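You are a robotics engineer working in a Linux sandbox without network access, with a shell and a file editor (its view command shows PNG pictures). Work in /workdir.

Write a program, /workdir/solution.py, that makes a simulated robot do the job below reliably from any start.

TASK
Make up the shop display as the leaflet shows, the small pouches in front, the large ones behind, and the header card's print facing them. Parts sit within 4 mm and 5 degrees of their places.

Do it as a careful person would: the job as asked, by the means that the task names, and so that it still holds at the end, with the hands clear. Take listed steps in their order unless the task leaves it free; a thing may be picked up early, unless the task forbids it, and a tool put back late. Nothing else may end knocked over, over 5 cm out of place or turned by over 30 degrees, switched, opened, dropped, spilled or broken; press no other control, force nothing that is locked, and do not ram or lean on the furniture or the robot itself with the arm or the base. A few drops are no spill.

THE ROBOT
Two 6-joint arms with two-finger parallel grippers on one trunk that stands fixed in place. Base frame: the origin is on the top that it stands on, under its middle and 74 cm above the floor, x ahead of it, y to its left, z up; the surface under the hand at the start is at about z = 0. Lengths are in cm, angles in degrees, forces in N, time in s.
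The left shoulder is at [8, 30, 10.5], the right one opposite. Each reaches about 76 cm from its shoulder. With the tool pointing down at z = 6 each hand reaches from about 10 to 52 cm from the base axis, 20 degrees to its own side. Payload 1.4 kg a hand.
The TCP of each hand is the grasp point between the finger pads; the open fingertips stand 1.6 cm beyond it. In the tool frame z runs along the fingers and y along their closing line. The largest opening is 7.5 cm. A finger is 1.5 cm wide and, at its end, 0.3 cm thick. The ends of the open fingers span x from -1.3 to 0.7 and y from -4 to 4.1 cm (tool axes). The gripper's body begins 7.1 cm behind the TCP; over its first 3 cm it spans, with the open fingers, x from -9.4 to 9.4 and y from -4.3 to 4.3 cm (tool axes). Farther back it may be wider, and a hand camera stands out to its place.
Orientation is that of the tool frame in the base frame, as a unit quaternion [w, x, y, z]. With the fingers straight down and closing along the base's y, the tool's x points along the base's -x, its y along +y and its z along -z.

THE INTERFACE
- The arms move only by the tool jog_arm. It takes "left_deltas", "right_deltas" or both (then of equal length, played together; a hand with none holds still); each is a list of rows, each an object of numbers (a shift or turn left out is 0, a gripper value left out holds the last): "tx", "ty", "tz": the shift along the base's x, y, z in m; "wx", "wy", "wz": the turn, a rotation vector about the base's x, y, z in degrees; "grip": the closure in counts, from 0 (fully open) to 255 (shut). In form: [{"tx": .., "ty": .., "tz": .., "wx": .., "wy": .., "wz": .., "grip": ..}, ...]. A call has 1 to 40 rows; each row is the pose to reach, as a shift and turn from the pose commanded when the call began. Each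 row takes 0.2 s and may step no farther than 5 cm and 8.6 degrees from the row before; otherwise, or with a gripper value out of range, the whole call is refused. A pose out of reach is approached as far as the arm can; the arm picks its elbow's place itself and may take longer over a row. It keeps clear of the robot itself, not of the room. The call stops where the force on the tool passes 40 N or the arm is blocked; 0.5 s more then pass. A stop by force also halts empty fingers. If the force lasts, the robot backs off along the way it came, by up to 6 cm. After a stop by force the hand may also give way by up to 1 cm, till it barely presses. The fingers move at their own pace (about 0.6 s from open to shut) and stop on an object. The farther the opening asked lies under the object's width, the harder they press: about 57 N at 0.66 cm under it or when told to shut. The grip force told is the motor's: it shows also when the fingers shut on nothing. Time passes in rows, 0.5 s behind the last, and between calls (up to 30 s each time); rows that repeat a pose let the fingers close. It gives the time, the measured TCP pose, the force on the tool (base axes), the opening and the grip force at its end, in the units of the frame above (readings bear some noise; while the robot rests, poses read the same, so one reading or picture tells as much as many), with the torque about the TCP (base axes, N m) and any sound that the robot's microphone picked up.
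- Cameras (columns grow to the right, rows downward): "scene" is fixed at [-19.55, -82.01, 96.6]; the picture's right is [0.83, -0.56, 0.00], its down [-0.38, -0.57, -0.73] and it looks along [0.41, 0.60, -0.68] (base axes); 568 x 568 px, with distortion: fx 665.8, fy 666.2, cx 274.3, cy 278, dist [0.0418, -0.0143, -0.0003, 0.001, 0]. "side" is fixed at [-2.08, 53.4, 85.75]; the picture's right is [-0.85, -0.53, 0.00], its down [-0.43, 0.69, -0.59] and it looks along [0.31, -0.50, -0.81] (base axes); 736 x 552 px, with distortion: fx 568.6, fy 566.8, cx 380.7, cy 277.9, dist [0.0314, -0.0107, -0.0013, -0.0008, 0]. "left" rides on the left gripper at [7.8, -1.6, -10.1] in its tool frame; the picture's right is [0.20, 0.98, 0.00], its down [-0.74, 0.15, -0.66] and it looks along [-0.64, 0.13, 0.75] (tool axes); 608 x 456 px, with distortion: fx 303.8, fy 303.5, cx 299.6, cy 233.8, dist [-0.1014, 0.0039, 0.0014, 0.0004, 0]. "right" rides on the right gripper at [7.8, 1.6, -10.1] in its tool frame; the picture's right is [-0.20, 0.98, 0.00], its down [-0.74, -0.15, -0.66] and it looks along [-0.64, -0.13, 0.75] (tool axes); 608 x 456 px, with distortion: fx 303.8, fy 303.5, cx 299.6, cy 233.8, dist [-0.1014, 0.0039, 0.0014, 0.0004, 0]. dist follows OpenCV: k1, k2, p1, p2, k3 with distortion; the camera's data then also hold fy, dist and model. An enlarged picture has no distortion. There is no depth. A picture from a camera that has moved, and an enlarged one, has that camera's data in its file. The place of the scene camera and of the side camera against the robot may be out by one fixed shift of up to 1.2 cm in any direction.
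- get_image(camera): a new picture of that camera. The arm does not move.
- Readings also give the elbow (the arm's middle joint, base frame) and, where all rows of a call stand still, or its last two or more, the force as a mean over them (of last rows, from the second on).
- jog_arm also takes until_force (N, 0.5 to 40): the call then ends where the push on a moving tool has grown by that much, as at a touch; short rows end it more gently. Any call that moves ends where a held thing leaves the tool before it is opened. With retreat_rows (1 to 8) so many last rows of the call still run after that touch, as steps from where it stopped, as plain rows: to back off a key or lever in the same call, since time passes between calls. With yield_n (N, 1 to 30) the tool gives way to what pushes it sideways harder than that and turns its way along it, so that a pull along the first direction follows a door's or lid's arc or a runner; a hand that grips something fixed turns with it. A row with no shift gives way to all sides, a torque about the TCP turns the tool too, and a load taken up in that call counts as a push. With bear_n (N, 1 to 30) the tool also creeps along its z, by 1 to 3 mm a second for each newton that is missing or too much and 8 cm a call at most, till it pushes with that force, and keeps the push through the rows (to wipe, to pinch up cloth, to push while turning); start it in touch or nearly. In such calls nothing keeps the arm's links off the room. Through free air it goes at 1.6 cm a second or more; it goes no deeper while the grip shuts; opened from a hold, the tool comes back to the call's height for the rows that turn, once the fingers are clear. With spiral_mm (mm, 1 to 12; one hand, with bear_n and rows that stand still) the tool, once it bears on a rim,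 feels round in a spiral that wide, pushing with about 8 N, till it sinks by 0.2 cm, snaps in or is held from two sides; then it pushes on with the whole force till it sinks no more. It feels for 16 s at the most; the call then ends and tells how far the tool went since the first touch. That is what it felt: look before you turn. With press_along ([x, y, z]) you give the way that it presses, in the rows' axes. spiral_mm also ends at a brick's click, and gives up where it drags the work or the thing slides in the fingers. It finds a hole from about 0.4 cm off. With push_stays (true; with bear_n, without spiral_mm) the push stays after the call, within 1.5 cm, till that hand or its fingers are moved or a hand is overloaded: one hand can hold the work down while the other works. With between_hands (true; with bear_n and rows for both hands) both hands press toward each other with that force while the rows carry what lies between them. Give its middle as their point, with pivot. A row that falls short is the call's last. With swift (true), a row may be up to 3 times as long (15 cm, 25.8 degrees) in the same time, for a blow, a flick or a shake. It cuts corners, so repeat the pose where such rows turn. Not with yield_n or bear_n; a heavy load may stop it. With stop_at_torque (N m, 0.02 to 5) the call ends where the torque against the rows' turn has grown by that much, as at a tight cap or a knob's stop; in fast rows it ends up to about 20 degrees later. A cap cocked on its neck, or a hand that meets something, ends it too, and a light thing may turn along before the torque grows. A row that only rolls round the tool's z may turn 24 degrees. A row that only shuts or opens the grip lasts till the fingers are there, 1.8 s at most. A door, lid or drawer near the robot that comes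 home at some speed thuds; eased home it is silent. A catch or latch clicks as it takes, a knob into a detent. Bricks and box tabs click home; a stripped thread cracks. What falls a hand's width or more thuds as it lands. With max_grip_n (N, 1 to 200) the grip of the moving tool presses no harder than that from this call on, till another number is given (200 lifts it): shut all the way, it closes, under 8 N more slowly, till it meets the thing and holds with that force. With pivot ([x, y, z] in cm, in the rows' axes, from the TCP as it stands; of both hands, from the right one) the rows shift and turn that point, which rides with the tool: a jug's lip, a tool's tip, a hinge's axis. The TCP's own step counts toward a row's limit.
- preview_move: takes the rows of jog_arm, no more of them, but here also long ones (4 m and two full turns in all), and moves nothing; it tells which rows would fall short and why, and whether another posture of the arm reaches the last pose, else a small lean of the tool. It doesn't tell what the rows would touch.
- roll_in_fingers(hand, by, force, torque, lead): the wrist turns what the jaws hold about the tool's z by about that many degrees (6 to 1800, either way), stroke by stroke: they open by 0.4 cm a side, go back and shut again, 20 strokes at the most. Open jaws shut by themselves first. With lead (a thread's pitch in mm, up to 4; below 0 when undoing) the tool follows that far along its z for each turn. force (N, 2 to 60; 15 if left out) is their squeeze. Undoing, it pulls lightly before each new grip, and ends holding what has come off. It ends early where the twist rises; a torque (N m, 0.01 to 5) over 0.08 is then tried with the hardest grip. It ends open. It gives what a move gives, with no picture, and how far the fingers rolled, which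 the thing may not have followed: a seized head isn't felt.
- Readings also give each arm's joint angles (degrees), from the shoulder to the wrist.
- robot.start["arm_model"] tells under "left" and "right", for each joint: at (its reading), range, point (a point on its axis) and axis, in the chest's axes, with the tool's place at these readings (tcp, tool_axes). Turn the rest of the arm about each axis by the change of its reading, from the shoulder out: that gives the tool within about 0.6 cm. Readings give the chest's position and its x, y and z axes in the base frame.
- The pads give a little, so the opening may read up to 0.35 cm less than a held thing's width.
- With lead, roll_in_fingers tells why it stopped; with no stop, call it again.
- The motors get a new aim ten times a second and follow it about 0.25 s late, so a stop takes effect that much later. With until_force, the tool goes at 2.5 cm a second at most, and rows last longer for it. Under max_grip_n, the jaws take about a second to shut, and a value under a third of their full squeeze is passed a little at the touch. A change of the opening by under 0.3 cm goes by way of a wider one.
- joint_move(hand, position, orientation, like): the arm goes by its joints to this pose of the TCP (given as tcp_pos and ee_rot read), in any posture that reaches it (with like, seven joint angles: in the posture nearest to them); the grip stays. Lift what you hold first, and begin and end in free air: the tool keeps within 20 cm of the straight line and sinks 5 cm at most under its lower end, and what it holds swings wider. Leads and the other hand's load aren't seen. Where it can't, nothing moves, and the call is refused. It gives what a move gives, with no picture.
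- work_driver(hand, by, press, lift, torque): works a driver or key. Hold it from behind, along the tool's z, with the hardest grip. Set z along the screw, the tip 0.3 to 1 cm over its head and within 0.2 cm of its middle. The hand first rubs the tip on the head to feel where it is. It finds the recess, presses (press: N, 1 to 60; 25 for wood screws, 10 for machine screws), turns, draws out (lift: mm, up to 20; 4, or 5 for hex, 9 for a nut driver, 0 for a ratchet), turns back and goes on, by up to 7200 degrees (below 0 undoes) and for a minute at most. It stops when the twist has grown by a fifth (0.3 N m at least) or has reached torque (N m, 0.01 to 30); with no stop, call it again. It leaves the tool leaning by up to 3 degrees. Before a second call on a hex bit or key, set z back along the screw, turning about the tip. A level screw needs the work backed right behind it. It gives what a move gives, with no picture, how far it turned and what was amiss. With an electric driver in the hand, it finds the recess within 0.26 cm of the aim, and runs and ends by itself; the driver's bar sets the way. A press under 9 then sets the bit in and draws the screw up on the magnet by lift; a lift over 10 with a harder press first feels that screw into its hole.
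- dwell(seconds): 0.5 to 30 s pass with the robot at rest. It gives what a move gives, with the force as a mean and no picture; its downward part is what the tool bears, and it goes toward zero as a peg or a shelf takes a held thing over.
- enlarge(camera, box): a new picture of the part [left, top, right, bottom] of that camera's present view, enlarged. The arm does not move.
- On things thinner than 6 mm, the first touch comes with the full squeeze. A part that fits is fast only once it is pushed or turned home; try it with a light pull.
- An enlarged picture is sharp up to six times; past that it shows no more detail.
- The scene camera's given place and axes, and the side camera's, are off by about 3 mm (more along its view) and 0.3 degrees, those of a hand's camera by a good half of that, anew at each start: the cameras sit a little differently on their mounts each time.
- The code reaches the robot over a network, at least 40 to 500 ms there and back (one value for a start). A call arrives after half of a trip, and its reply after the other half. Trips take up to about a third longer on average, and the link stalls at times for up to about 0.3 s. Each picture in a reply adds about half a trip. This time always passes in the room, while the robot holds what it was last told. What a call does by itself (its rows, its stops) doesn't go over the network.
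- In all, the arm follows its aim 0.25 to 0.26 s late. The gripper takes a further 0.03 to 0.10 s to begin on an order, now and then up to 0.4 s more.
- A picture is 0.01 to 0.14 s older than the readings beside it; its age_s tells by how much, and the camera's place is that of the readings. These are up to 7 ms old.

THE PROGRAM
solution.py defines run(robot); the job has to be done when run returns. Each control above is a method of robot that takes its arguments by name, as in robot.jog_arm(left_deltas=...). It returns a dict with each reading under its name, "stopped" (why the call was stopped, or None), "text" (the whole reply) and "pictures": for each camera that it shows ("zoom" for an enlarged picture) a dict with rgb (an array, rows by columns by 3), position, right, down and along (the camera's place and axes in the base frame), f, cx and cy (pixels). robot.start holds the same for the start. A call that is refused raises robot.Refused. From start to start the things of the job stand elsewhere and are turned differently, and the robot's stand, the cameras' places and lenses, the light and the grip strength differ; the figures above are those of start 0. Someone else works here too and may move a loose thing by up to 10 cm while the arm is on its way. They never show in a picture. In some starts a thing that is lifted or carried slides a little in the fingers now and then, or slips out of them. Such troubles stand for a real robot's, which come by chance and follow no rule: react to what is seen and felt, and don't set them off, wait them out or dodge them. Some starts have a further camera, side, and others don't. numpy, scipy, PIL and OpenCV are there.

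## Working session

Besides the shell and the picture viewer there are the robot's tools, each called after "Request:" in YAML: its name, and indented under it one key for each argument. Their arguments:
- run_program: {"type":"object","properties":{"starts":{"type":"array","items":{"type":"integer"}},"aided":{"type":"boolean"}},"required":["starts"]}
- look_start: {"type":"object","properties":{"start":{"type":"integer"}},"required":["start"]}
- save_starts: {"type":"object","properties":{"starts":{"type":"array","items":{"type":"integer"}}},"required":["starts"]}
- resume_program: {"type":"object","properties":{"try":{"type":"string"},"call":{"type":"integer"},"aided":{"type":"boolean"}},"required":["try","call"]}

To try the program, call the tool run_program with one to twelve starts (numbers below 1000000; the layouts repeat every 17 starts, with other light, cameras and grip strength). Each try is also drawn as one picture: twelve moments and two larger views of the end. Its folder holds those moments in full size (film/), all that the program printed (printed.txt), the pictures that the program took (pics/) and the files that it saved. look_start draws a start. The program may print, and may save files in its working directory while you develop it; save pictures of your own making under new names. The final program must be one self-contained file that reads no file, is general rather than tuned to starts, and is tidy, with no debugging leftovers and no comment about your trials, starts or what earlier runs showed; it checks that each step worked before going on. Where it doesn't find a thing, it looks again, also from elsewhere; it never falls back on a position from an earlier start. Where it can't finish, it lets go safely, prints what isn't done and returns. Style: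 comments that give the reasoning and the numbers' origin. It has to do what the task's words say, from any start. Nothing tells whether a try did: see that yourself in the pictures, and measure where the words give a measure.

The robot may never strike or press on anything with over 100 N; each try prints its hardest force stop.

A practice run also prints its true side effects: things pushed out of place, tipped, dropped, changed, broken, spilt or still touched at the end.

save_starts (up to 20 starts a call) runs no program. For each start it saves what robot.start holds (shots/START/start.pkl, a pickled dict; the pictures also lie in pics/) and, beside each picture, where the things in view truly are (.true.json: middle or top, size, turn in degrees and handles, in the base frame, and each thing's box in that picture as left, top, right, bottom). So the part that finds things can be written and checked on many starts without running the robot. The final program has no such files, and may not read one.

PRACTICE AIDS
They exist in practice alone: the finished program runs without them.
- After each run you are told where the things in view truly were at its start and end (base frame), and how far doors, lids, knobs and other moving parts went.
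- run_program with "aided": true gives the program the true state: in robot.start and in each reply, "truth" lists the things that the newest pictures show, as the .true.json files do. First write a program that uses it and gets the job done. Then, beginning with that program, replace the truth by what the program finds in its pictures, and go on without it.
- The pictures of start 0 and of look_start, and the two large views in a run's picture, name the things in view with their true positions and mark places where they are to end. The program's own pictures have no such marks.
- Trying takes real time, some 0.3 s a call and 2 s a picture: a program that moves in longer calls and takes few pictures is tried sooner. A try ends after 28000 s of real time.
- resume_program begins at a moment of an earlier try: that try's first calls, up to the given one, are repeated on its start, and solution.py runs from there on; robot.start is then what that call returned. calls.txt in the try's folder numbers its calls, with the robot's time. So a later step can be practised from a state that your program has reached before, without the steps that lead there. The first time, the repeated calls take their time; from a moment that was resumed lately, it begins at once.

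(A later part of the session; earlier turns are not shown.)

View /workdir/w/a.png

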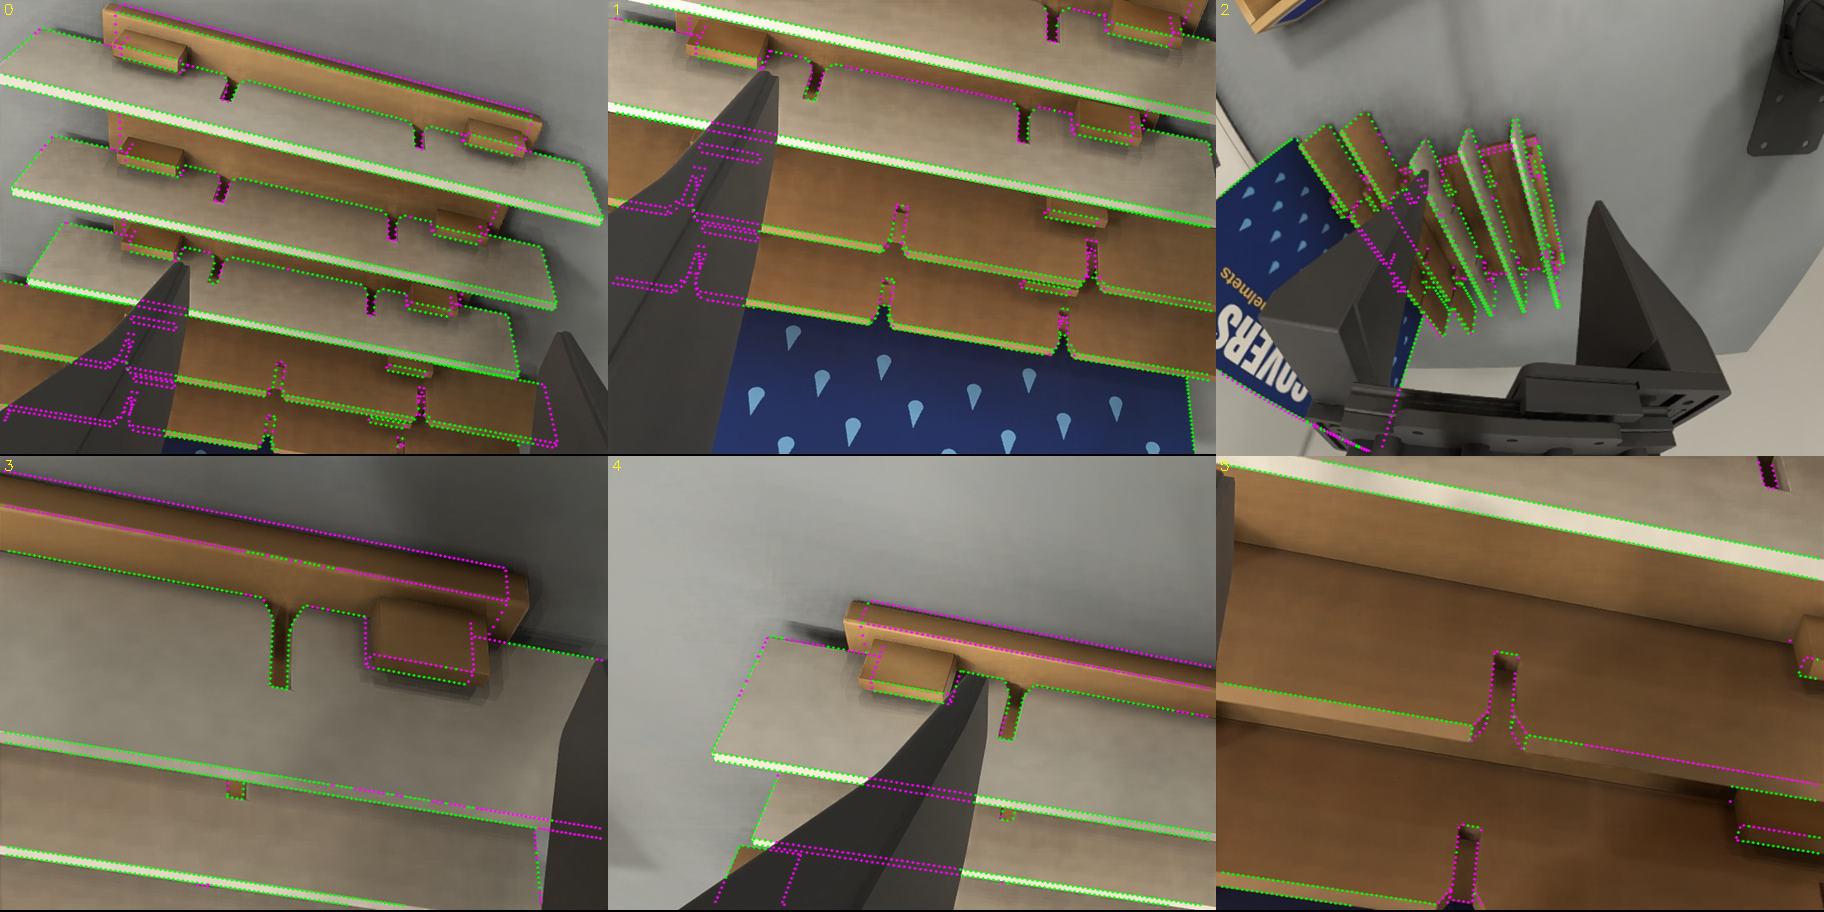

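```bash
cd /workdir; ls -la . dev w runs | head -100
```

```text
.:
total 40
drwxr-xr-x  8 agent agent 4096 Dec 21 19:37 .
drwxr-xr-x 22 root  root  4096 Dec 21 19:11 ..
drwxr-xr-x  3 agent agent 4096 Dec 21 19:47 dev
drwxr-xr-x  2 agent agent 4096 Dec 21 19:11 pics
drwxr-xr-x 20 agent agent 4096 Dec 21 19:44 runs
drwxr-xr-x 19 agent agent 4096 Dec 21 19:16 shots
-rw-r--r--  1 agent agent 2203 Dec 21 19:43 solution.py
drwxr-xr-x  3 agent agent 4096 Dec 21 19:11 start0
drwxr-xr-x  2 agent agent 4096 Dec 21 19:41 w

dev:
total 52
drwxr-xr-x 3 agent agent 4096 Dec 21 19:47 .
drwxr-xr-x 8 agent agent 4096 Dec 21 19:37 ..
drwxr-xr-x 2 agent agent 4096 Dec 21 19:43 __pycache__
-rw-r--r-- 1 agent agent 1754 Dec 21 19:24 bot0.py
-rw-r--r-- 1 agent agent  376 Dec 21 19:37 dry.py
-rw-r--r-- 1 agent agent 2463 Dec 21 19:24 kin.py
-rw-r--r-- 1 agent agent  996 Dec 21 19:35 t1.py
-rw-r--r-- 1 agent agent 1426 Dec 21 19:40 t2.py
-rw-r--r-- 1 agent agent 2917 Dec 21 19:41 t3.py
-rw-r--r-- 1 agent agent 2402 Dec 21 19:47 t4.py
-rw-r--r-- 1 agent agent 9848 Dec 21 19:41 vis.py

runs:
total 80
drwxr-xr-x 20 agent agent 4096 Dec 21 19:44 .
drwxr-xr-x  8 agent agent 4096 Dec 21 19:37 ..
drwxr-xr-x  4 agent agent 4096 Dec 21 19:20 002_start16
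drwxr-xr-x  3 agent agent 4096 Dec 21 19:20 003_start15
drwxr-xr-x  4 agent agent 4096 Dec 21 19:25 004_start16
drwxr-xr-x  4 agent agent 4096 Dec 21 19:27 005_start16
drwxr-xr-x  4 agent agent 4096 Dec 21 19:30 006_start16
drwxr-xr-x  4 agent agent 4096 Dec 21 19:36 007_start16
drwxr-xr-x  4 agent agent 4096 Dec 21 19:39 008_start16
drwxr-xr-x  4 agent agent 4096 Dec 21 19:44 009_start0
drwxr-xr-x  4 agent agent 4096 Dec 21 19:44 009_start1
drwxr-xr-x  4 agent agent 4096 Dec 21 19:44 009_start10
drwxr-xr-x  4 agent agent 4096 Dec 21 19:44 009_start12
drwxr-xr-x  4 agent agent 4096 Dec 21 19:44 009_start13
drwxr-xr-x  4 agent agent 4096 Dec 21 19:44 009_start14
drwxr-xr-x  4 agent agent 4096 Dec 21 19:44 009_start15
drwxr-xr-x  4 agent agent 4096 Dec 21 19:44 009_start2
drwxr-xr-x  4 agent agent 4096 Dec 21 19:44 009_start4
drwxr-xr-x  4 agent agent 4096 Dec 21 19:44 009_start7
drwxr-xr-x  4 agent agent 4096 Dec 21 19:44 009_start8

w:
total 7220
drwxr-xr-x 2 agent agent    4096 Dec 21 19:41 .
drwxr-xr-x 8 agent agent    4096 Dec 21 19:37 ..
-rw-r--r-- 1 agent agent 1998829 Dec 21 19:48 a.png
-rw-r--r-- 1 agent agent 2980917 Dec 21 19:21 b.png
-rw-r--r-- 1 agent agent 2390682 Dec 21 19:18 c.png
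-rw-r--r-- 1 agent agent    1562 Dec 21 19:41 cams.pkl
-rw-r--r-- 1 agent agent    1663 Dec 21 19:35 cams006.pkl
-rw-r--r-- 1 agent agent     793 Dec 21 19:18 mont.py
```

```bash
cd /workdir; cat dev/kin.py; cat dev/bot0.py; cat solution.py
```

```text
import numpy as np, cv2, pickle, time
from scipy.spatial.transform import Rotation
D=np.pi/180
def rot(v):
    return cv2.Rodrigues(np.asarray(v,float))[0]
def rotvec(R):
    return Rotation.from_matrix(R).as_rotvec()
def rx(a): c,s=np.cos(a),np.sin(a); return np.array([[1,0,0],[0,c,-s],[0,s,c]])
def ry(a): c,s=np.cos(a),np.sin(a); return np.array([[c,0,s],[0,1,0],[-s,0,c]])
def rz(a): c,s=np.cos(a),np.sin(a); return np.array([[c,-s,0],[s,c,0],[0,0,1]])
def pose(R=None,p=(0,0,0)):
    T=np.eye(4)
    if R is not None: T[:3,:3]=R
    T[:3,3]=p; return T
def inv(T): return pose(T[:3,:3].T,-T[:3,:3].T@T[:3,3])
def app(T,P): return np.asarray(P,float)@T[:3,:3].T+T[:3,3]
BASE={'left':np.array([6.,30,10.5]),'right':np.array([6.,-30,10.5])}
R_TOOL=np.array([[0,0,1.],[0,1,0],[-1,0,0]])
LIM=np.array([[-148,148],[-88,118],[-88,85],[-88,88],[-88,88],[-118,118]])*D
L2=np.hypot(24.5,6); A2=np.arctan2(6,24.5)
def fk(h,q,links=False):
    R0=rz(q[0]); s=BASE[h]+R0@[2,0,0]
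    R1=R0@ry(q[1]); e=s+R1@[0,0,26.4]
    R2=R1@ry(q[2]); w=e+R2@[24.5,0,6]
    R3=R2@ry(q[3]); c=w+R3@[7.4,0,0]
    R=R3@rz(q[4])@rx(q[5])@R_TOOL
    T=pose(R,c+R@[4.4,0,16.63])
    return (T,(s,e,w,c),(R0,R1,R2,R3)) if links else T
def ik(h,T):
    R=T[:3,:3]; c=T[:3,3]-R@[4.4,0,16.63]-BASE[h]
    q0=np.arctan2(c[1],c[0]); M=rz(-q0)@R@R_TOOL.T
    z=M[:,0]; pitch=np.arctan2(-z[2],z[0]); q4=np.arcsin(np.clip(z[1],-1,1))
    N=rz(-q4)@ry(-pitch)@M; q5=np.arctan2(N[2,1],N[1,1])
    r=np.hypot(c[0],c[1])-2-7.4*np.cos(pitch); hh=c[2]+7.4*np.sin(pitch)
    d=np.hypot(r,hh)
    if d>26.4+L2-0.05 or d<3: return None
    q1=np.arctan2(r,hh)-np.arccos((26.4**2+d*d-L2**2)/(2*26.4*d))
    f=np.arctan2(-(hh-26.4*np.cos(q1)),r-26.4*np.sin(q1))+A2
    return np.array([q0,q1,f-q1,(pitch-f+np.pi)%(2*np.pi)-np.pi,q4,q5])
def margin(q): return -1 if q is None else min((q-LIM[:,0]).min(),(LIM[:,1]-q).min())/D
def rq(r,h):
    a=np.array(r[h+'_joint angles']); s=-1 if h=='left' else 1
    return np.array([s*a[0],a[1],a[3]-90,a[4],-s*(a[5]-90),s*a[6]])*D
def rT(r,h): return pose(Rotation.from_quat(np.roll(r[h+'_ee_rot'],-1)).as_matrix(),r[h+'_tcp_pos'])
def row(T0,T):
    w=rotvec(T[:3,:3]@T0[:3,:3].T)/D; t=(T[:3,3]-T0[:3,3])/100
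    return dict(tx=t[0],ty=t[1],tz=t[2],wx=w[0],wy=w[1],wz=w[2])
def tool(p,yaw,tilt=0,side=0):
    """fingers down; yaw = heading of tool -x; tilt leans the fingers toward that heading"""
    return pose(rz(yaw*D)@ry(-tilt*D)@rx(side*D)@np.diag([-1.,1,-1]),p)
from kin import *
class Bot:
    def __init__(s,robot):
        s.robot=robot; s.r=robot.start; s.log=[]; s.n=0
        s.cmd={h:rT(s.r,h) for h in BASE}
    def call(s,name,**k):
        r=getattr(s.robot,name)(**k); s.n+=1
        if 'left_tcp_pos' in r: s.r=r
        s.log.append(dict(n=s.n,name=name,args=k,cmd=dict(s.cmd),r={a:b for a,b in r.items() if a!='pictures'}))
        return r
    def sync(s,h):
        T=rT(s.r,h); s.cmd[h]=T
        return s.call('joint_move',hand=h,position=list(s.r[h+'_tcp_pos']),orientation=list(s.r[h+'_ee_rot']))
    def path(s,h,Ts,grip=None,**k):
        for i in range(0,len(Ts),40):
            rows=[row(s.cmd[h],T) for T in Ts[i:i+40]]
            if grip is not None:
                for x in rows: x['grip']=grip
            s.cmd[h]=Ts[i:i+40][-1]
            r=s.call('jog_arm',**{h+'_deltas':rows},**k)
            if r['stopped'] or 'reach' in r['text']: print('STOP',s.n,r['stopped'],[l for l in r['text'].split('\n') if 'reach' in l])
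        return r
    def goq(s,h,q,**k):
        q0=ik(h,s.cmd[h]); n=1
        while True:
            Ts=[fk(h,q0+(q-q0)*i/n) for i in range(n+1)]
            if all(np.linalg.norm(a[:3,3]-b[:3,3])<4 and np.linalg.norm(rotvec(a[:3,:3]@b[:3,:3].T))<8*D for a,b in zip(Ts,Ts[1:])): break
            n+=1
        return s.path(h,Ts[1:],**k)
    def go(s,h,T,**k):
        q=ik(h,T); assert margin(q)>1,(h,T,q)
        return s.goq(h,q,**k)
    def line(s,h,T,step=2,**k):
        T0=s.cmd[h]; w=rotvec(T[:3,:3]@T0[:3,:3].T); d=T[:3,3]-T0[:3,3]
        n=int(max(np.linalg.norm(d)/step,np.linalg.norm(w)/D/6))+1
        return s.path(h,[pose(rot(w*i/n)@T0[:3,:3],T0[:3,3]+d*i/n) for i in range(1,n+1)],**k)
    def save(s): pickle.dump(s.log,open('log.pkl','wb'))
import sys,os
sys.path.insert(0,'/workdir/dev')
from bot0 import *
from vis import *
def caps(h,q):
    T,(s,e,w,c),(R0,R1,R2,R3)=fk(h,q,True); k=e+R2@[5,0,6]
    return [(BASE[h]*[1,1,0],s,4.5),(s,e,4),(e,k,5.5),(k,w,3.8),(w,c,3.8),(c,c+R3@[0,0,7],3.3),(c,app(T,[-4.4,0,-8]),4),(app(T,[-4.4,0,-7]),app(T,[-3,0,-5]),6)]
def hidden(cam,P,cs):
    v=P-cam; L=np.linalg.norm(v,axis=1); v/=L[:,None]; out=np.zeros(len(P),bool)
    for a,b,r in cs:
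        for u in np.linspace(0,1,7):
            d=a+(b-a)*u-cam; t=v@d; out|=(d@d-t*t<r*r)&(t<L)
    return out
def run(robot):
    b=Bot(robot)
    for h in BASE:
        T0=b.cmd[h]; d=T0[:3,3]-BASE[h]; d[2]=0; d/=np.linalg.norm(d); Ts=[]; a=0
        for dz in np.arange(1.5,26-T0[2,3],1.5):
            while True:
                T=pose(rot(np.cross(d,[0,0,1])*a*D)@T0[:3,:3],T0[:3,3]+[0,0,dz]+d*min(dz/5,1))
                if margin(ik(h,T))>2: break
                a+=.5
            Ts.append(T)
        b.path(h,Ts)
    G=np.array([(x,y,3.) for x in range(12,56,4) for y in range(-40,60,4)])
    cams=[c for c in ('scene','side') if c in robot.start['pictures']]
    for h in BASE:
        s=1 if h=='left' else -1
        Q=[np.array([s*a,q1,q2,q3,0,0])*D for a in range(0,131,15) for q1,q2,q3 in ((-45,40,25),(-15,25,25))]
        q=min(Q,key=lambda q:sum(hidden(robot.start['pictures'][c]['position'],G,caps(h,q)).sum()*(2 if c=='scene' else 1) for c in cams)+3*abs(q[0]))
        q0=ik(h,b.cmd[h]); b.goq(h,np.r_[q0[0],q[1:]]); b.goq(h,q)
    tr={t['name']:t for t in robot.start['truth']} if isinstance(robot.start.get('truth'),list) else {t['name']:t for t in robot.start['truth']['things']}
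    for c in cams:
        v=View(b.call('get_image',camera=c)['pictures'][c])
        for P,r in ((tr['display tray']['centre'],18),(np.array(tr['long divider']['centre'])+[0,0,3],21),(np.array(tr['large blue pouch']['centre'])+[-4,0,0],29)):
            (u,w),z=v.project(np.array(P,float)); r=r*v.f[0]/z
            bx=[int(max(u-r,0)),int(max(w-r,0)),int(min(u+r,v.w)),int(min(w+r,v.h))]
            if bx[2]-bx[0]>30 and bx[3]-bx[1]>30: b.call('enlarge',camera=c,box=bx)
    b.log.append(dict(name='truth',truth=robot.start['truth'])); b.save()
```

```bash
cd /workdir; cat dev/vis.py; cat dev/t3.py; cat dev/t4.py; cat w/mont.py
```

```text
from kin import *
# ---- pictures
class View:
    def __init__(s,pic,T=None):
        s.rgb=pic['rgb']; s.h,s.w=s.rgb.shape[:2]
        s.f=np.array([pic['f'],pic.get('fy',pic['f'])]); s.c=np.array([pic['cx'],pic['cy']],float)
        s.dist=np.array(pic.get('dist',np.zeros(5)),float)
        R=np.array([pic['right'],pic['down'],pic['along']],float).T
        u,_,vt=np.linalg.svd(R)
        s.T=pose(u@vt,pic['position']) if T is None else T
        s.img=cv2.GaussianBlur(s.rgb.astype(np.float32),(0,0),0.7)
    def project(s,P):
        Q=(P-s.T[:3,3])@s.T[:3,:3]; z=Q[...,2]; zz=np.maximum(z,0.5)
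        x,y=Q[...,0]/zz,Q[...,1]/zz
        if s.dist.any():
            k1,k2,p1,p2,_=s.dist; r2=np.minimum(x*x+y*y,2.5); g=1+k1*r2+k2*r2*r2
            x,y=x*g+2*p1*x*y+p2*(r2+2*x*x),y*g+p1*(r2+2*y*y)+2*p2*x*y
        return np.stack([x,y],-1)*s.f+s.c,z
    def rays(s,uv):
        xy=(np.asarray(uv,float)-s.c)/s.f
        if s.dist.any():
            xy=cv2.undistortPointsIter(xy.reshape(-1,1,2),np.eye(3),s.dist,None,None,(3,30,1e-6)).reshape(xy.shape)
        v=np.concatenate([xy,np.ones(xy.shape[:-1]+(1,))],-1)@s.T[:3,:3].T
        return v/np.linalg.norm(v,axis=-1,keepdims=True)
    def inside(s,uv,m=2):
        return (uv[...,0]>m)&(uv[...,0]<s.w-1-m)&(uv[...,1]>m)&(uv[...,1]<s.h-1-m)
def load(f):
    import json
    p=json.load(open(f.replace('.png','.json'))); p['rgb']=cv2.imread(f)[...,::-1].copy(); return p
# ---- solids
TABLE,WOOD,WHITE,NAVY,HIDDEN=range(5)
# (log brightness, warmth, greenness)
LOOK=np.array([[0,0,0],[0,.42,0],[.25,.08,0],[-.7,-.45,0],[0,0,0]])
def prism(poly,axis,lo,hi,mat=WOOD,edges=True):
    """convex polygon (in the two other axes, in their order) drawn out along axis"""
    poly=np.array(poly,float); n=len(poly); o=[a for a in range(3) if a!=axis]
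    V=np.zeros((2*n,3)); V[:,o]=np.vstack([poly,poly]); V[:n,axis]=lo; V[n:,axis]=hi
    N=np.zeros((8,3)); d=np.full(8,1e3); mid=V.mean(0)
    for i in range(n):
        e=poly[(i+1)%n]-poly[i]; N[i,o]=np.array([e[1],-e[0]])/np.hypot(*e)
        if N[i]@(V[i]-mid)<0: N[i]*=-1
        d[i]=N[i]@V[i]
    N[n,axis],d[n],N[n+1,axis],d[n+1]=-1,-lo,1,hi
    E=[(V[a],V[b]) for i in range(n) for a,b in ((i,(i+1)%n),(n+i,n+(i+1)%n),(i,n+i))] if edges else []
    return N,d,mat,E
def box(x0,x1,y0,y1,z0,z1,mat=WOOD,edges=True):
    return prism([(x0,y0),(x1,y0),(x1,y1),(x0,y1)],2,z0,z1,mat,edges)
class Solid:
    def __init__(s,parts):
        s.N=np.array([p[0] for p in parts],np.float32); s.d=np.array([p[1] for p in parts],np.float32)
        s.mat=np.array([p[2] for p in parts]); s.E=np.array([e for p in parts for e in p[3]]).reshape(-1,2,3)
    def cast(s,T,o,v):
        o=app(inv(T),o).astype(np.float32); v=(v@T[:3,:3]).astype(np.float32)
        den=(v@s.N.reshape(-1,3).T).reshape(len(v),-1,8); num=s.d-s.N@o
        t=num/np.where(np.abs(den)<1e-7,1e-7,den)
        enter=np.where(den<=-1e-7,t,-1e9); leave=np.where(den>-1e-7,t,1e9).min(2)
        first=enter.max(2); first=np.where((first<leave)&(leave>0),first,np.inf)
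        b=first.argmin(1); i=np.arange(len(v))
        return first[i,b],s.mat[b],s.N[b,enter[i,b].argmax(1)]@T[:3,:3].T
def cast(things,o,v):
    t=np.full(len(v),np.inf); mat=np.full(len(v),TABLE); n=np.tile([0,0,1.],(len(v),1))
    for solid,T in things:
        a,m,k=solid.cast(T,o,v); near=a<t
        t[near],mat[near],n[near]=a[near],m[near],k[near]
    return t,mat,n
def edge_points(view,targets,others=(),gap=5):
    """targets: [(solid,T)] -> visible edge samples"""
    E=np.concatenate([app(T,s.E) for s,T in targets]); o=view.T[:3,3]
    L=np.linalg.norm(E[:,1]-E[:,0],axis=1); tang=(E[:,1]-E[:,0])/L[:,None]
    uv,z=view.project(E); px=np.minimum(np.linalg.norm(uv[:,1]-uv[:,0],axis=1),L*view.f[0]/8)
    n=np.minimum((px/gap).astype(int),400); k=np.repeat(np.arange(len(E)),n)
    u=(np.arange(len(k))-np.repeat(np.cumsum(n)-n,n)+.5)/n[k]
    P=E[k,0]+(E[k,1]-E[k,0])*u[:,None]; tang=tang[k]
    uv,z=view.project(P); ok=view.inside(uv,4)&(z>2)
    P,tang,uv,k,u=P[ok],tang[ok],uv[ok],k[ok],u[ok]
    _,first=np.unique(np.round(P/.03).astype(int),axis=0,return_index=True)
    P,tang,uv,k,u=P[first],tang[first],uv[first],k[first],u[first]
    if not len(P): return None
    v=P-o; r=np.linalg.norm(v,axis=1); v/=r[:,None]
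    side=np.cross(v,tang); side/=np.linalg.norm(side,axis=1,keepdims=True)+1e-9
    nrm=view.project(P+.02*side)[0]-uv; tn=view.project(P+.02*tang)[0]-uv
    tn/=np.linalg.norm(tn,axis=1,keepdims=True)+1e-9
    nrm-=(nrm*tn).sum(1,keepdims=True)*tn; nrm/=np.linalg.norm(nrm,axis=1,keepdims=True)+1e-9
    things=list(targets)+list(others)
    eps=0.012/r[:,None]
    (ta,ma,na),(tb,mb,nb)=[cast(things,o,v+sg*eps*side) for sg in (-1,1)]
    near=np.minimum(ta,tb)
    look=lambda m,n: LOOK[m]+np.outer(np.where(m==TABLE,0,.45*n[:,2]-.2),[1,0,0])
    want=look(mb,nb)-look(ma,na)
    want[(ma!=mb)&((ma==WOOD)|(mb==WOOD))&(ma!=WHITE)&(mb!=WHITE),0]=0
    want*=SCALE; size=np.linalg.norm(want,axis=1)
    ok=(np.abs(near-r)<.35)&(ma!=HIDDEN)&(mb!=HIDDEN)&(size>.15)
    # a hollow corner only darkens softly
    ok&=~((np.abs(ta-tb)<.35)&(ma==mb)&(((nb-na)*side).sum(1)<0))
    return dict(k=k[ok],u=u[ok],P=P[ok],uv=uv[ok],n=nrm[ok],want=want[ok]/size[ok,None],mats=np.stack([ma,mb],1)[ok])
SCALE=np.array([1,2.,2.])
def profiles(view,e,reach):
    """edge strength along each sample's normal, in half pixels"""
    s=np.arange(-reach-1,reach+1.01,.5); t=e['n'][:,::-1]*[1,-1]; I=0
    for a in (-1.5,0,1.5):
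        m=((e['uv']+a*t)[:,None]+e['n'][:,None]*s[None,:,None]).astype(np.float32)
        I=I+cv2.remap(view.img,m[...,0],m[...,1],cv2.INTER_LINEAR,borderMode=cv2.BORDER_REPLICATE)/3
    S=I.sum(2)+30
    F=np.stack([np.log(S),(I[...,0]-I[...,2])/S,(I[...,1]-(I[...,0]+I[...,2])/2)/S],-1)*SCALE
    G=F[:,4:]-F[:,:-4]; g=(G*e['want'][:,None]).sum(2)
    raw=np.linalg.norm(I[:,3:-1]-I[:,1:-3],axis=2)
    return s[2:-2],g,raw
def twist(x,c):
    R=rot(x[3:]); return pose(R,c+x[:3]-R@c)
def jac(view,e,c):
    J=np.empty((len(e['P']),6))
    for k in range(6):
        x=np.zeros(6); x[k]=1e-3
        J[:,k]=((view.project(app(twist(x,c),e['P']))[0]-e['uv'])*e['n']).sum(1)*1e3
    return J
RNG=np.random.default_rng(0)
def coarse(views,es,c,cov):
    L=np.linalg.cholesky(cov+1e-12*np.eye(6)); Js=[]; Gs=[]
    for v,e in zip(views,es):
        e={k:a[::1+len(a)//300] for k,a in e.items()}
        J=jac(v,e,c)@L; Js.append(J); Gs.append((v,e))
    J=np.concatenate(Js).astype(np.float32); spread=np.percentile(np.linalg.norm(J,axis=1),70)
    reach=int(np.clip(3*spread,6,120))
    g=np.concatenate([profiles(v,e,reach)[1] for v,e in Gs]).astype(np.float32)
    g=np.clip(g/.12,0,1)*(g>=cv2.dilate(g,np.ones((1,5))))
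    dist=np.array([cv2.distanceTransform((x[None]<.35).astype(np.uint8),cv2.DIST_L1,3)[0] for x in g])/2
    rows=np.arange(len(g))*g.shape[1]; X=RNG.normal(size=(4000,6)); X[0]=0; step=.5
    tol=max(spread/4,1.2)
    while True:
        tab=np.exp(-.5*(np.minimum(dist,1e3)/tol)**2); tab-=tab.mean(1,keepdims=True); tab[:,[0,-1]]=0
        idx=np.clip(np.rint(2*(X.astype(np.float32)@J.T+reach)),0,g.shape[1]-1).astype(int)
        sc=tab.ravel()[idx+rows].mean(1)-.002*(X*X).sum(1)
        order=np.argsort(-sc)
        if tol<=1.2 and step<.1: return L@X[order[0]]
        keep=X[order[:60]]; tol=max(tol*.75,1.2); step*=.72
        H=np.linalg.cholesky(np.linalg.inv(J.T@J/len(J)/(1.2*tol)**2*3+np.eye(6)/max(step,.15)**2))
        X=np.vstack([keep,np.repeat(keep,25,0)+RNG.normal(size=(1500,6))@H.T])
def match(view,e,reach):
    s,g,raw=profiles(view,e,reach); i=np.arange(len(g))
    peak=(g>=cv2.dilate(g,np.ones((1,5))))&(g>.035); peak[:,[0,1,-2,-1]]=False
    sc=np.where(peak,np.minimum(g,.2)*np.exp(-.5*(s/(.6*reach))**2),0); k=sc.argmax(1); ok=sc[i,k]>0
    k=np.clip(k,3,len(s)-4); k=k+raw[i[:,None],k[:,None]+np.arange(-2,3)].argmax(1)-2
    a,b,c=raw[i,k-1],raw[i,k],raw[i,k+1]
    return s[k]+.5*np.clip((a-c)/np.minimum(2*(a-2*b+c),-1e-6),-.5,.5),ok
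def align(views,targets,others,c,cov,wide=True):
    """rigid move M of targets (about c, prior cov) that puts their edges on the pictures'"""
    M=np.eye(4); x=np.zeros(6); W=np.linalg.inv(cov+1e-12*np.eye(6))
    def sample():
        moved=[(s,twist(x,c)@T) for s,T in targets]
        pairs=[(v,edge_points(v,moved,others(v) if callable(others) else others)) for v in views]
        return [(v,e) for v,e in pairs if e and len(e['P'])>3]
    pairs=sample()
    if not pairs: return M,cov,0,0
    if wide:
        x=coarse(*zip(*pairs),c,cov); pairs=sample()
    for it,reach in enumerate((6,5,4,3,3)):
        if it==2: pairs=sample()
        if not pairs: return M,cov,0,0
        Js=[];rs=[];total=0; Mx=twist(x,c)
        if it in (0,2): local=[app(inv(Mx),e['P']) for v,e in pairs]
        for (v,e),P in zip(pairs,local):
            e['P']=app(Mx,P); e['uv']=v.project(e['P'])[0]
            r,ok=match(v,e,reach); Js.append(jac(v,e,c+x[:3])[ok]); rs.append(r[ok]); total+=len(r)
        J=np.concatenate(Js); r=np.concatenate(rs); dx=np.zeros(6)
        for _ in range(6):
            res=r-J@dx; w=1/(1+(res/(.25*reach))**2)**2/9
            H=J.T@(J*w[:,None])+W; dx=np.linalg.solve(H,J.T@(w*r)-W@x)
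        x=np.r_[x[:3]+dx[:3],rotvec(rot(dx[3:])@rot(x[3:]))]
    good=int((np.abs(r-J@dx)<1.0).sum())
    return twist(x,c),np.linalg.inv(H),good,good/max(total,1)
def sig(t,r): return np.diag(np.r_[np.broadcast_to(t,3),np.broadcast_to(r,3)*D]**2)
def draw(view,targets,others=(),k=1):
    im=cv2.resize(view.rgb[...,::-1].copy(),None,fx=k,fy=k,interpolation=cv2.INTER_CUBIC); e=edge_points(view,targets,others)
    if e and len(e['P']):
        r,ok=match(view,e,3)
        for p,a,b in zip(e['uv'],r,ok):
            cv2.circle(im,tuple(np.rint(((p+.5)*k-.5)*8).astype(int)),6,(0,255,0) if b and abs(a)<1 else (255,0,255),-1,cv2.LINE_AA,3)
    return im
import sys; sys.path.insert(0,'dev'); sys.path.insert(0,'.')
from vis import *
import glob
from w.mont import mont
np.set_printoptions(precision=3,suppress=True,linewidth=200)
def lip(y0,y1,z0,z1,c,ch):
    s=np.sign(y1-y0); return [(y0,z0),(y1,z0),(y1,z1-ch),(y1-s*c,z1),(y0,z1)]
def tray(p):
    L,W,w,H=13.4,p['W'],p['w'],4.4; F=.4; l=L-w
    P=[box(-l,l,-W,-W+w,0,H),box(-L,-l,-W,W,0,H),box(l,L,-W,W,0,H),box(-l,l,-W+w,W-w,0,F),
       prism(lip(W,W-w,0,H,p['c'],p['ch']),0,-l,l),prism(lip(p['i0'],p['i1'],F,p['H2'],p['c2'],p['ch']),0,-l,l)]
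    for y in (p['g1'],p['g2']):
        for s in (-1,1):
            for e in (-1,1):
                P.append(prism(lip(y+s*p['ro'],y+s*p['ri'],F,p['H3'],p['c3'],p['ch3']),0,*sorted([e*l,e*(l-p['rd'])])))
    return Solid(P)
def groups(run,nums):
    fs=sorted(glob.glob(f'runs/{run}*/pics/*.png')); G=[]
    for f in fs:
        n=int(f.split('/')[-1][:3])
        if 'zoom' not in f: cur=None
        if n in nums and 'zoom' not in f: cur=[]; G.append(cur)
        if cur is not None: cur.append(View(load(f)))
    return G
FING=None
def fit(model,p,T,G,free,its=6,first=True):
    for it in range(its):
        S=model(p); keys=free; dE=[]
        for k in keys:
            q=dict(p); q[k]+=1e-3; dE.append(app(T,model(q).E)-app(T,S.E))
        A=np.eye(len(keys))/.1**2; bb=np.zeros(len(keys)); st=[]
        for g in G:
            M,C,good,fr=align(g,[(S,T)],[],g[0].T[:3,3],sig(.5,2) if it==0 and first else sig(.2,.6),wide=it==0)
            for v in g: v.T=inv(M)@v.T
            Js=[];rs=[]
            for v in g:
                e=edge_points(v,[(S,T)])
                if not e or len(e['P'])<3: continue
                reach=(10 if it<3 else 4) if v.f[0]>500 else 3
                r,ok=match(v,e,reach)
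                J=np.stack([((v.project(e['P']+d[e['k'],0]*(1-e['u'][:,None])+d[e['k'],1]*e['u'][:,None])[0]-e['uv'])*e['n']).sum(1)*1e3 for d in dE],1)
                w=np.sqrt(1/(1+(r/(.4*reach))**2)**2/9)[ok]
                Js.append(np.c_[J,jac(v,e,v.T[:3,3])][ok]*w[:,None]); rs.append(r[ok]*w)
            J=np.concatenate(Js); r=np.concatenate(rs); n=len(keys); H=J.T@J; H[n:,n:]+=np.linalg.inv(sig(.5,2)); y=J.T@r
            K=H[:n,n:]@np.linalg.inv(H[n:,n:]); A+=H[:n,:n]-K@H[n:,:n]; bb+=y[:n]-K@y[n:]; st.append(round(fr,2))
        d=np.linalg.solve(A,bb)
        for k,x in zip(keys,d): p[k]+=x
        print(st,{k:round(float(p[k]),3) for k in keys})
    print(np.sqrt(np.diag(np.linalg.inv(A))))
if __name__=='__main__':
    p=dict(W=10.45,w=.6,c=.25,ch=.4,i0=9.1,i1=9.4,H2=4.2,c2=.2,g1=-3.53,g2=2.78,ro=.55,ri=.22,H3=4.3,c3=.22,ch3=.4,rd=.7)
    G=groups('006',(16,22,29,34,40,46))+groups('008',(7,12,17)); T=pose(rz(-166*D),[31.8,12.4,0])
    fit(tray,p,T,G,list(p),8)
    mont([draw(G[i][j],[(tray(p),T)]) for i,j in ((1,0),(1,2),(3,2),(7,1),(8,1),(8,2))],3,'w/a.png')
    pickle.dump([g[0].T for g in G],open('w/cams.pkl','wb'))
import sys; sys.path.insert(0,'dev'); sys.path.insert(0,'.')
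from t3 import *
def truth(s):
    return pickle.load(open(f'runs/009_start{s}/log.pkl','rb'))[-1]['truth']
def planar(t): return pose(rz(t['yaw']*D),t['centre'][:2]+[0])
def zooms(s,k):
    fs=sorted(glob.glob(f'runs/009_start{s}/pics/*.png'))[4:]
    return [View(load(fs[i+1+k])) for i,f in enumerate(fs) if 'zoom' not in f and i+1+k<len(fs) and 'zoom' in fs[i+1+k]]
def slotted(L,xs,up,mat,p):
    h=3.8; g=p['g']; c=p['sc']; ch=p['sch']; dp=p['dp']; Z=(lambda z:z) if up else (lambda z:h-z)
    P=[box(-L,L,-.15,.15,*sorted([Z(0),Z(h-dp)]),mat)]; e=[-L]+list(xs)+[L]
    for a,b in zip(e,e[1:]):
        l=[(a,h),(a,h-dp)] if a==-L else [(a+g+c,h),(a+g,h-ch),(a+g,h-dp)]
        r=[(b,h-dp),(b,h)] if b==L else [(b-g,h-dp),(b-g,h-ch),(b-g-c,h)]
        P.append(prism([(x,Z(z)) for x,z in l+r],1,-.15,.15,mat))
    return P
def shift(P,d): return [(N,dd+N@d,m,[(a+d,b+d) for a,b in E]) for N,dd,m,E in P]
def rack(p):
    P=[box(-p['bx'],p['bx'],p['y0'],p['y1'],0,.8)]
    for i in range(6):
        y=(i-2.5)*3.6
        for sx in (-1,1):
            for sy in (-1,1): P.append(box(*sorted([sx*p['k0'],sx*p['k1']]),*sorted([y+sy*p['kg'],y+sy*p['kt']]),.8,p['kh']))
        if i<3: P+=shift(slotted(p['Ls'],[-p['xs'],p['xs']],False,WHITE,p),np.array([0,y,.8]))
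        elif i<5: P+=shift(slotted(p['Ll'],[-p['xl'],0,p['xl']],True,WOOD,p),np.array([0,y,.8]))
    P.append(prism([(8.85,.8),(9.15,.8),(9.15+p['lean'],17.3),(8.85+p['lean'],17.3)],0,-12.6,12.6,NAVY))
    return Solid(P)
if __name__=='__main__':
    import t3
    p=dict(W=10.45,w=.6,c=.27,ch=.45,i0=9.15,i1=9.45,H2=4.4,c2=.22,g1=-3.517,g2=2.817,ro=.6,ri=.2,H3=4.4,c3=.25,ch3=.45,rd=.6)
    G=[]; T=np.eye(4)
    for s in (0,1,2,4,7,8,10,13,14,15):
        Tt=planar(truth(s)[0])
        for v in zooms(s,0):
            M,C,g,fr=align([v],[(tray(p),Tt)],[],Tt[:3,3],sig(1,.5)); v.T=inv(Tt)@inv(M)@v.T
            if fr>.7: G.append([v])
    print(len(G)); fit(tray,p,T,G,['W','w','i0','i1','H2','g1','g2','H3','rd'],3,False)
    p=dict(g=.2,sc=.25,sch=.4,dp=1.95,bx=7,y0=-10.3,y1=10.3,k0=4.6,k1=6.4,kg=.2,kt=.7,kh=2.1,Ls=9.4,Ll=12.7,xs=3.167,xl=6.4,lean=.9)
    G=groups('006',(4,10))+groups('008',(26,34)); T=pose(rz(-83.2*D),[36.2,45.0,0])
    fit(rack,p,T,G,list(p),7)
    mont([draw(G[i][j],[(rack(p),T)]) for i,j in ((0,1),(0,2),(1,0),(2,1),(2,2),(3,1))],3,'w/a.png')
import cv2, numpy as np, sys
def mont(files, cols, out, scale=1.0, labels=None):
    ims=[cv2.imread(f) if isinstance(f,str) else f for f in files]
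    ims=[cv2.resize(i,None,fx=scale,fy=scale,interpolation=cv2.INTER_AREA if scale<1 else cv2.INTER_CUBIC) for i in ims]
    H=max(i.shape[0] for i in ims);W=max(i.shape[1] for i in ims)
    rows=(len(ims)+cols-1)//cols
    M=np.zeros((rows*H,cols*W,3),np.uint8)
    for k,i in enumerate(ims):
        r,c=divmod(k,cols); M[r*H:r*H+i.shape[0],c*W:c*W+i.shape[1]]=i
        lab=labels[k] if labels else (files[k] if isinstance(files[k],str) else str(k))
        cv2.putText(M,str(lab)[-30:],(c*W+3,r*H+14),0,0.5,(0,255,255),1)
    cv2.imwrite(out,M)
if __name__=='__main__':
    mont(sys.argv[4:],int(sys.argv[2]),sys.argv[1],float(sys.argv[3]))
```

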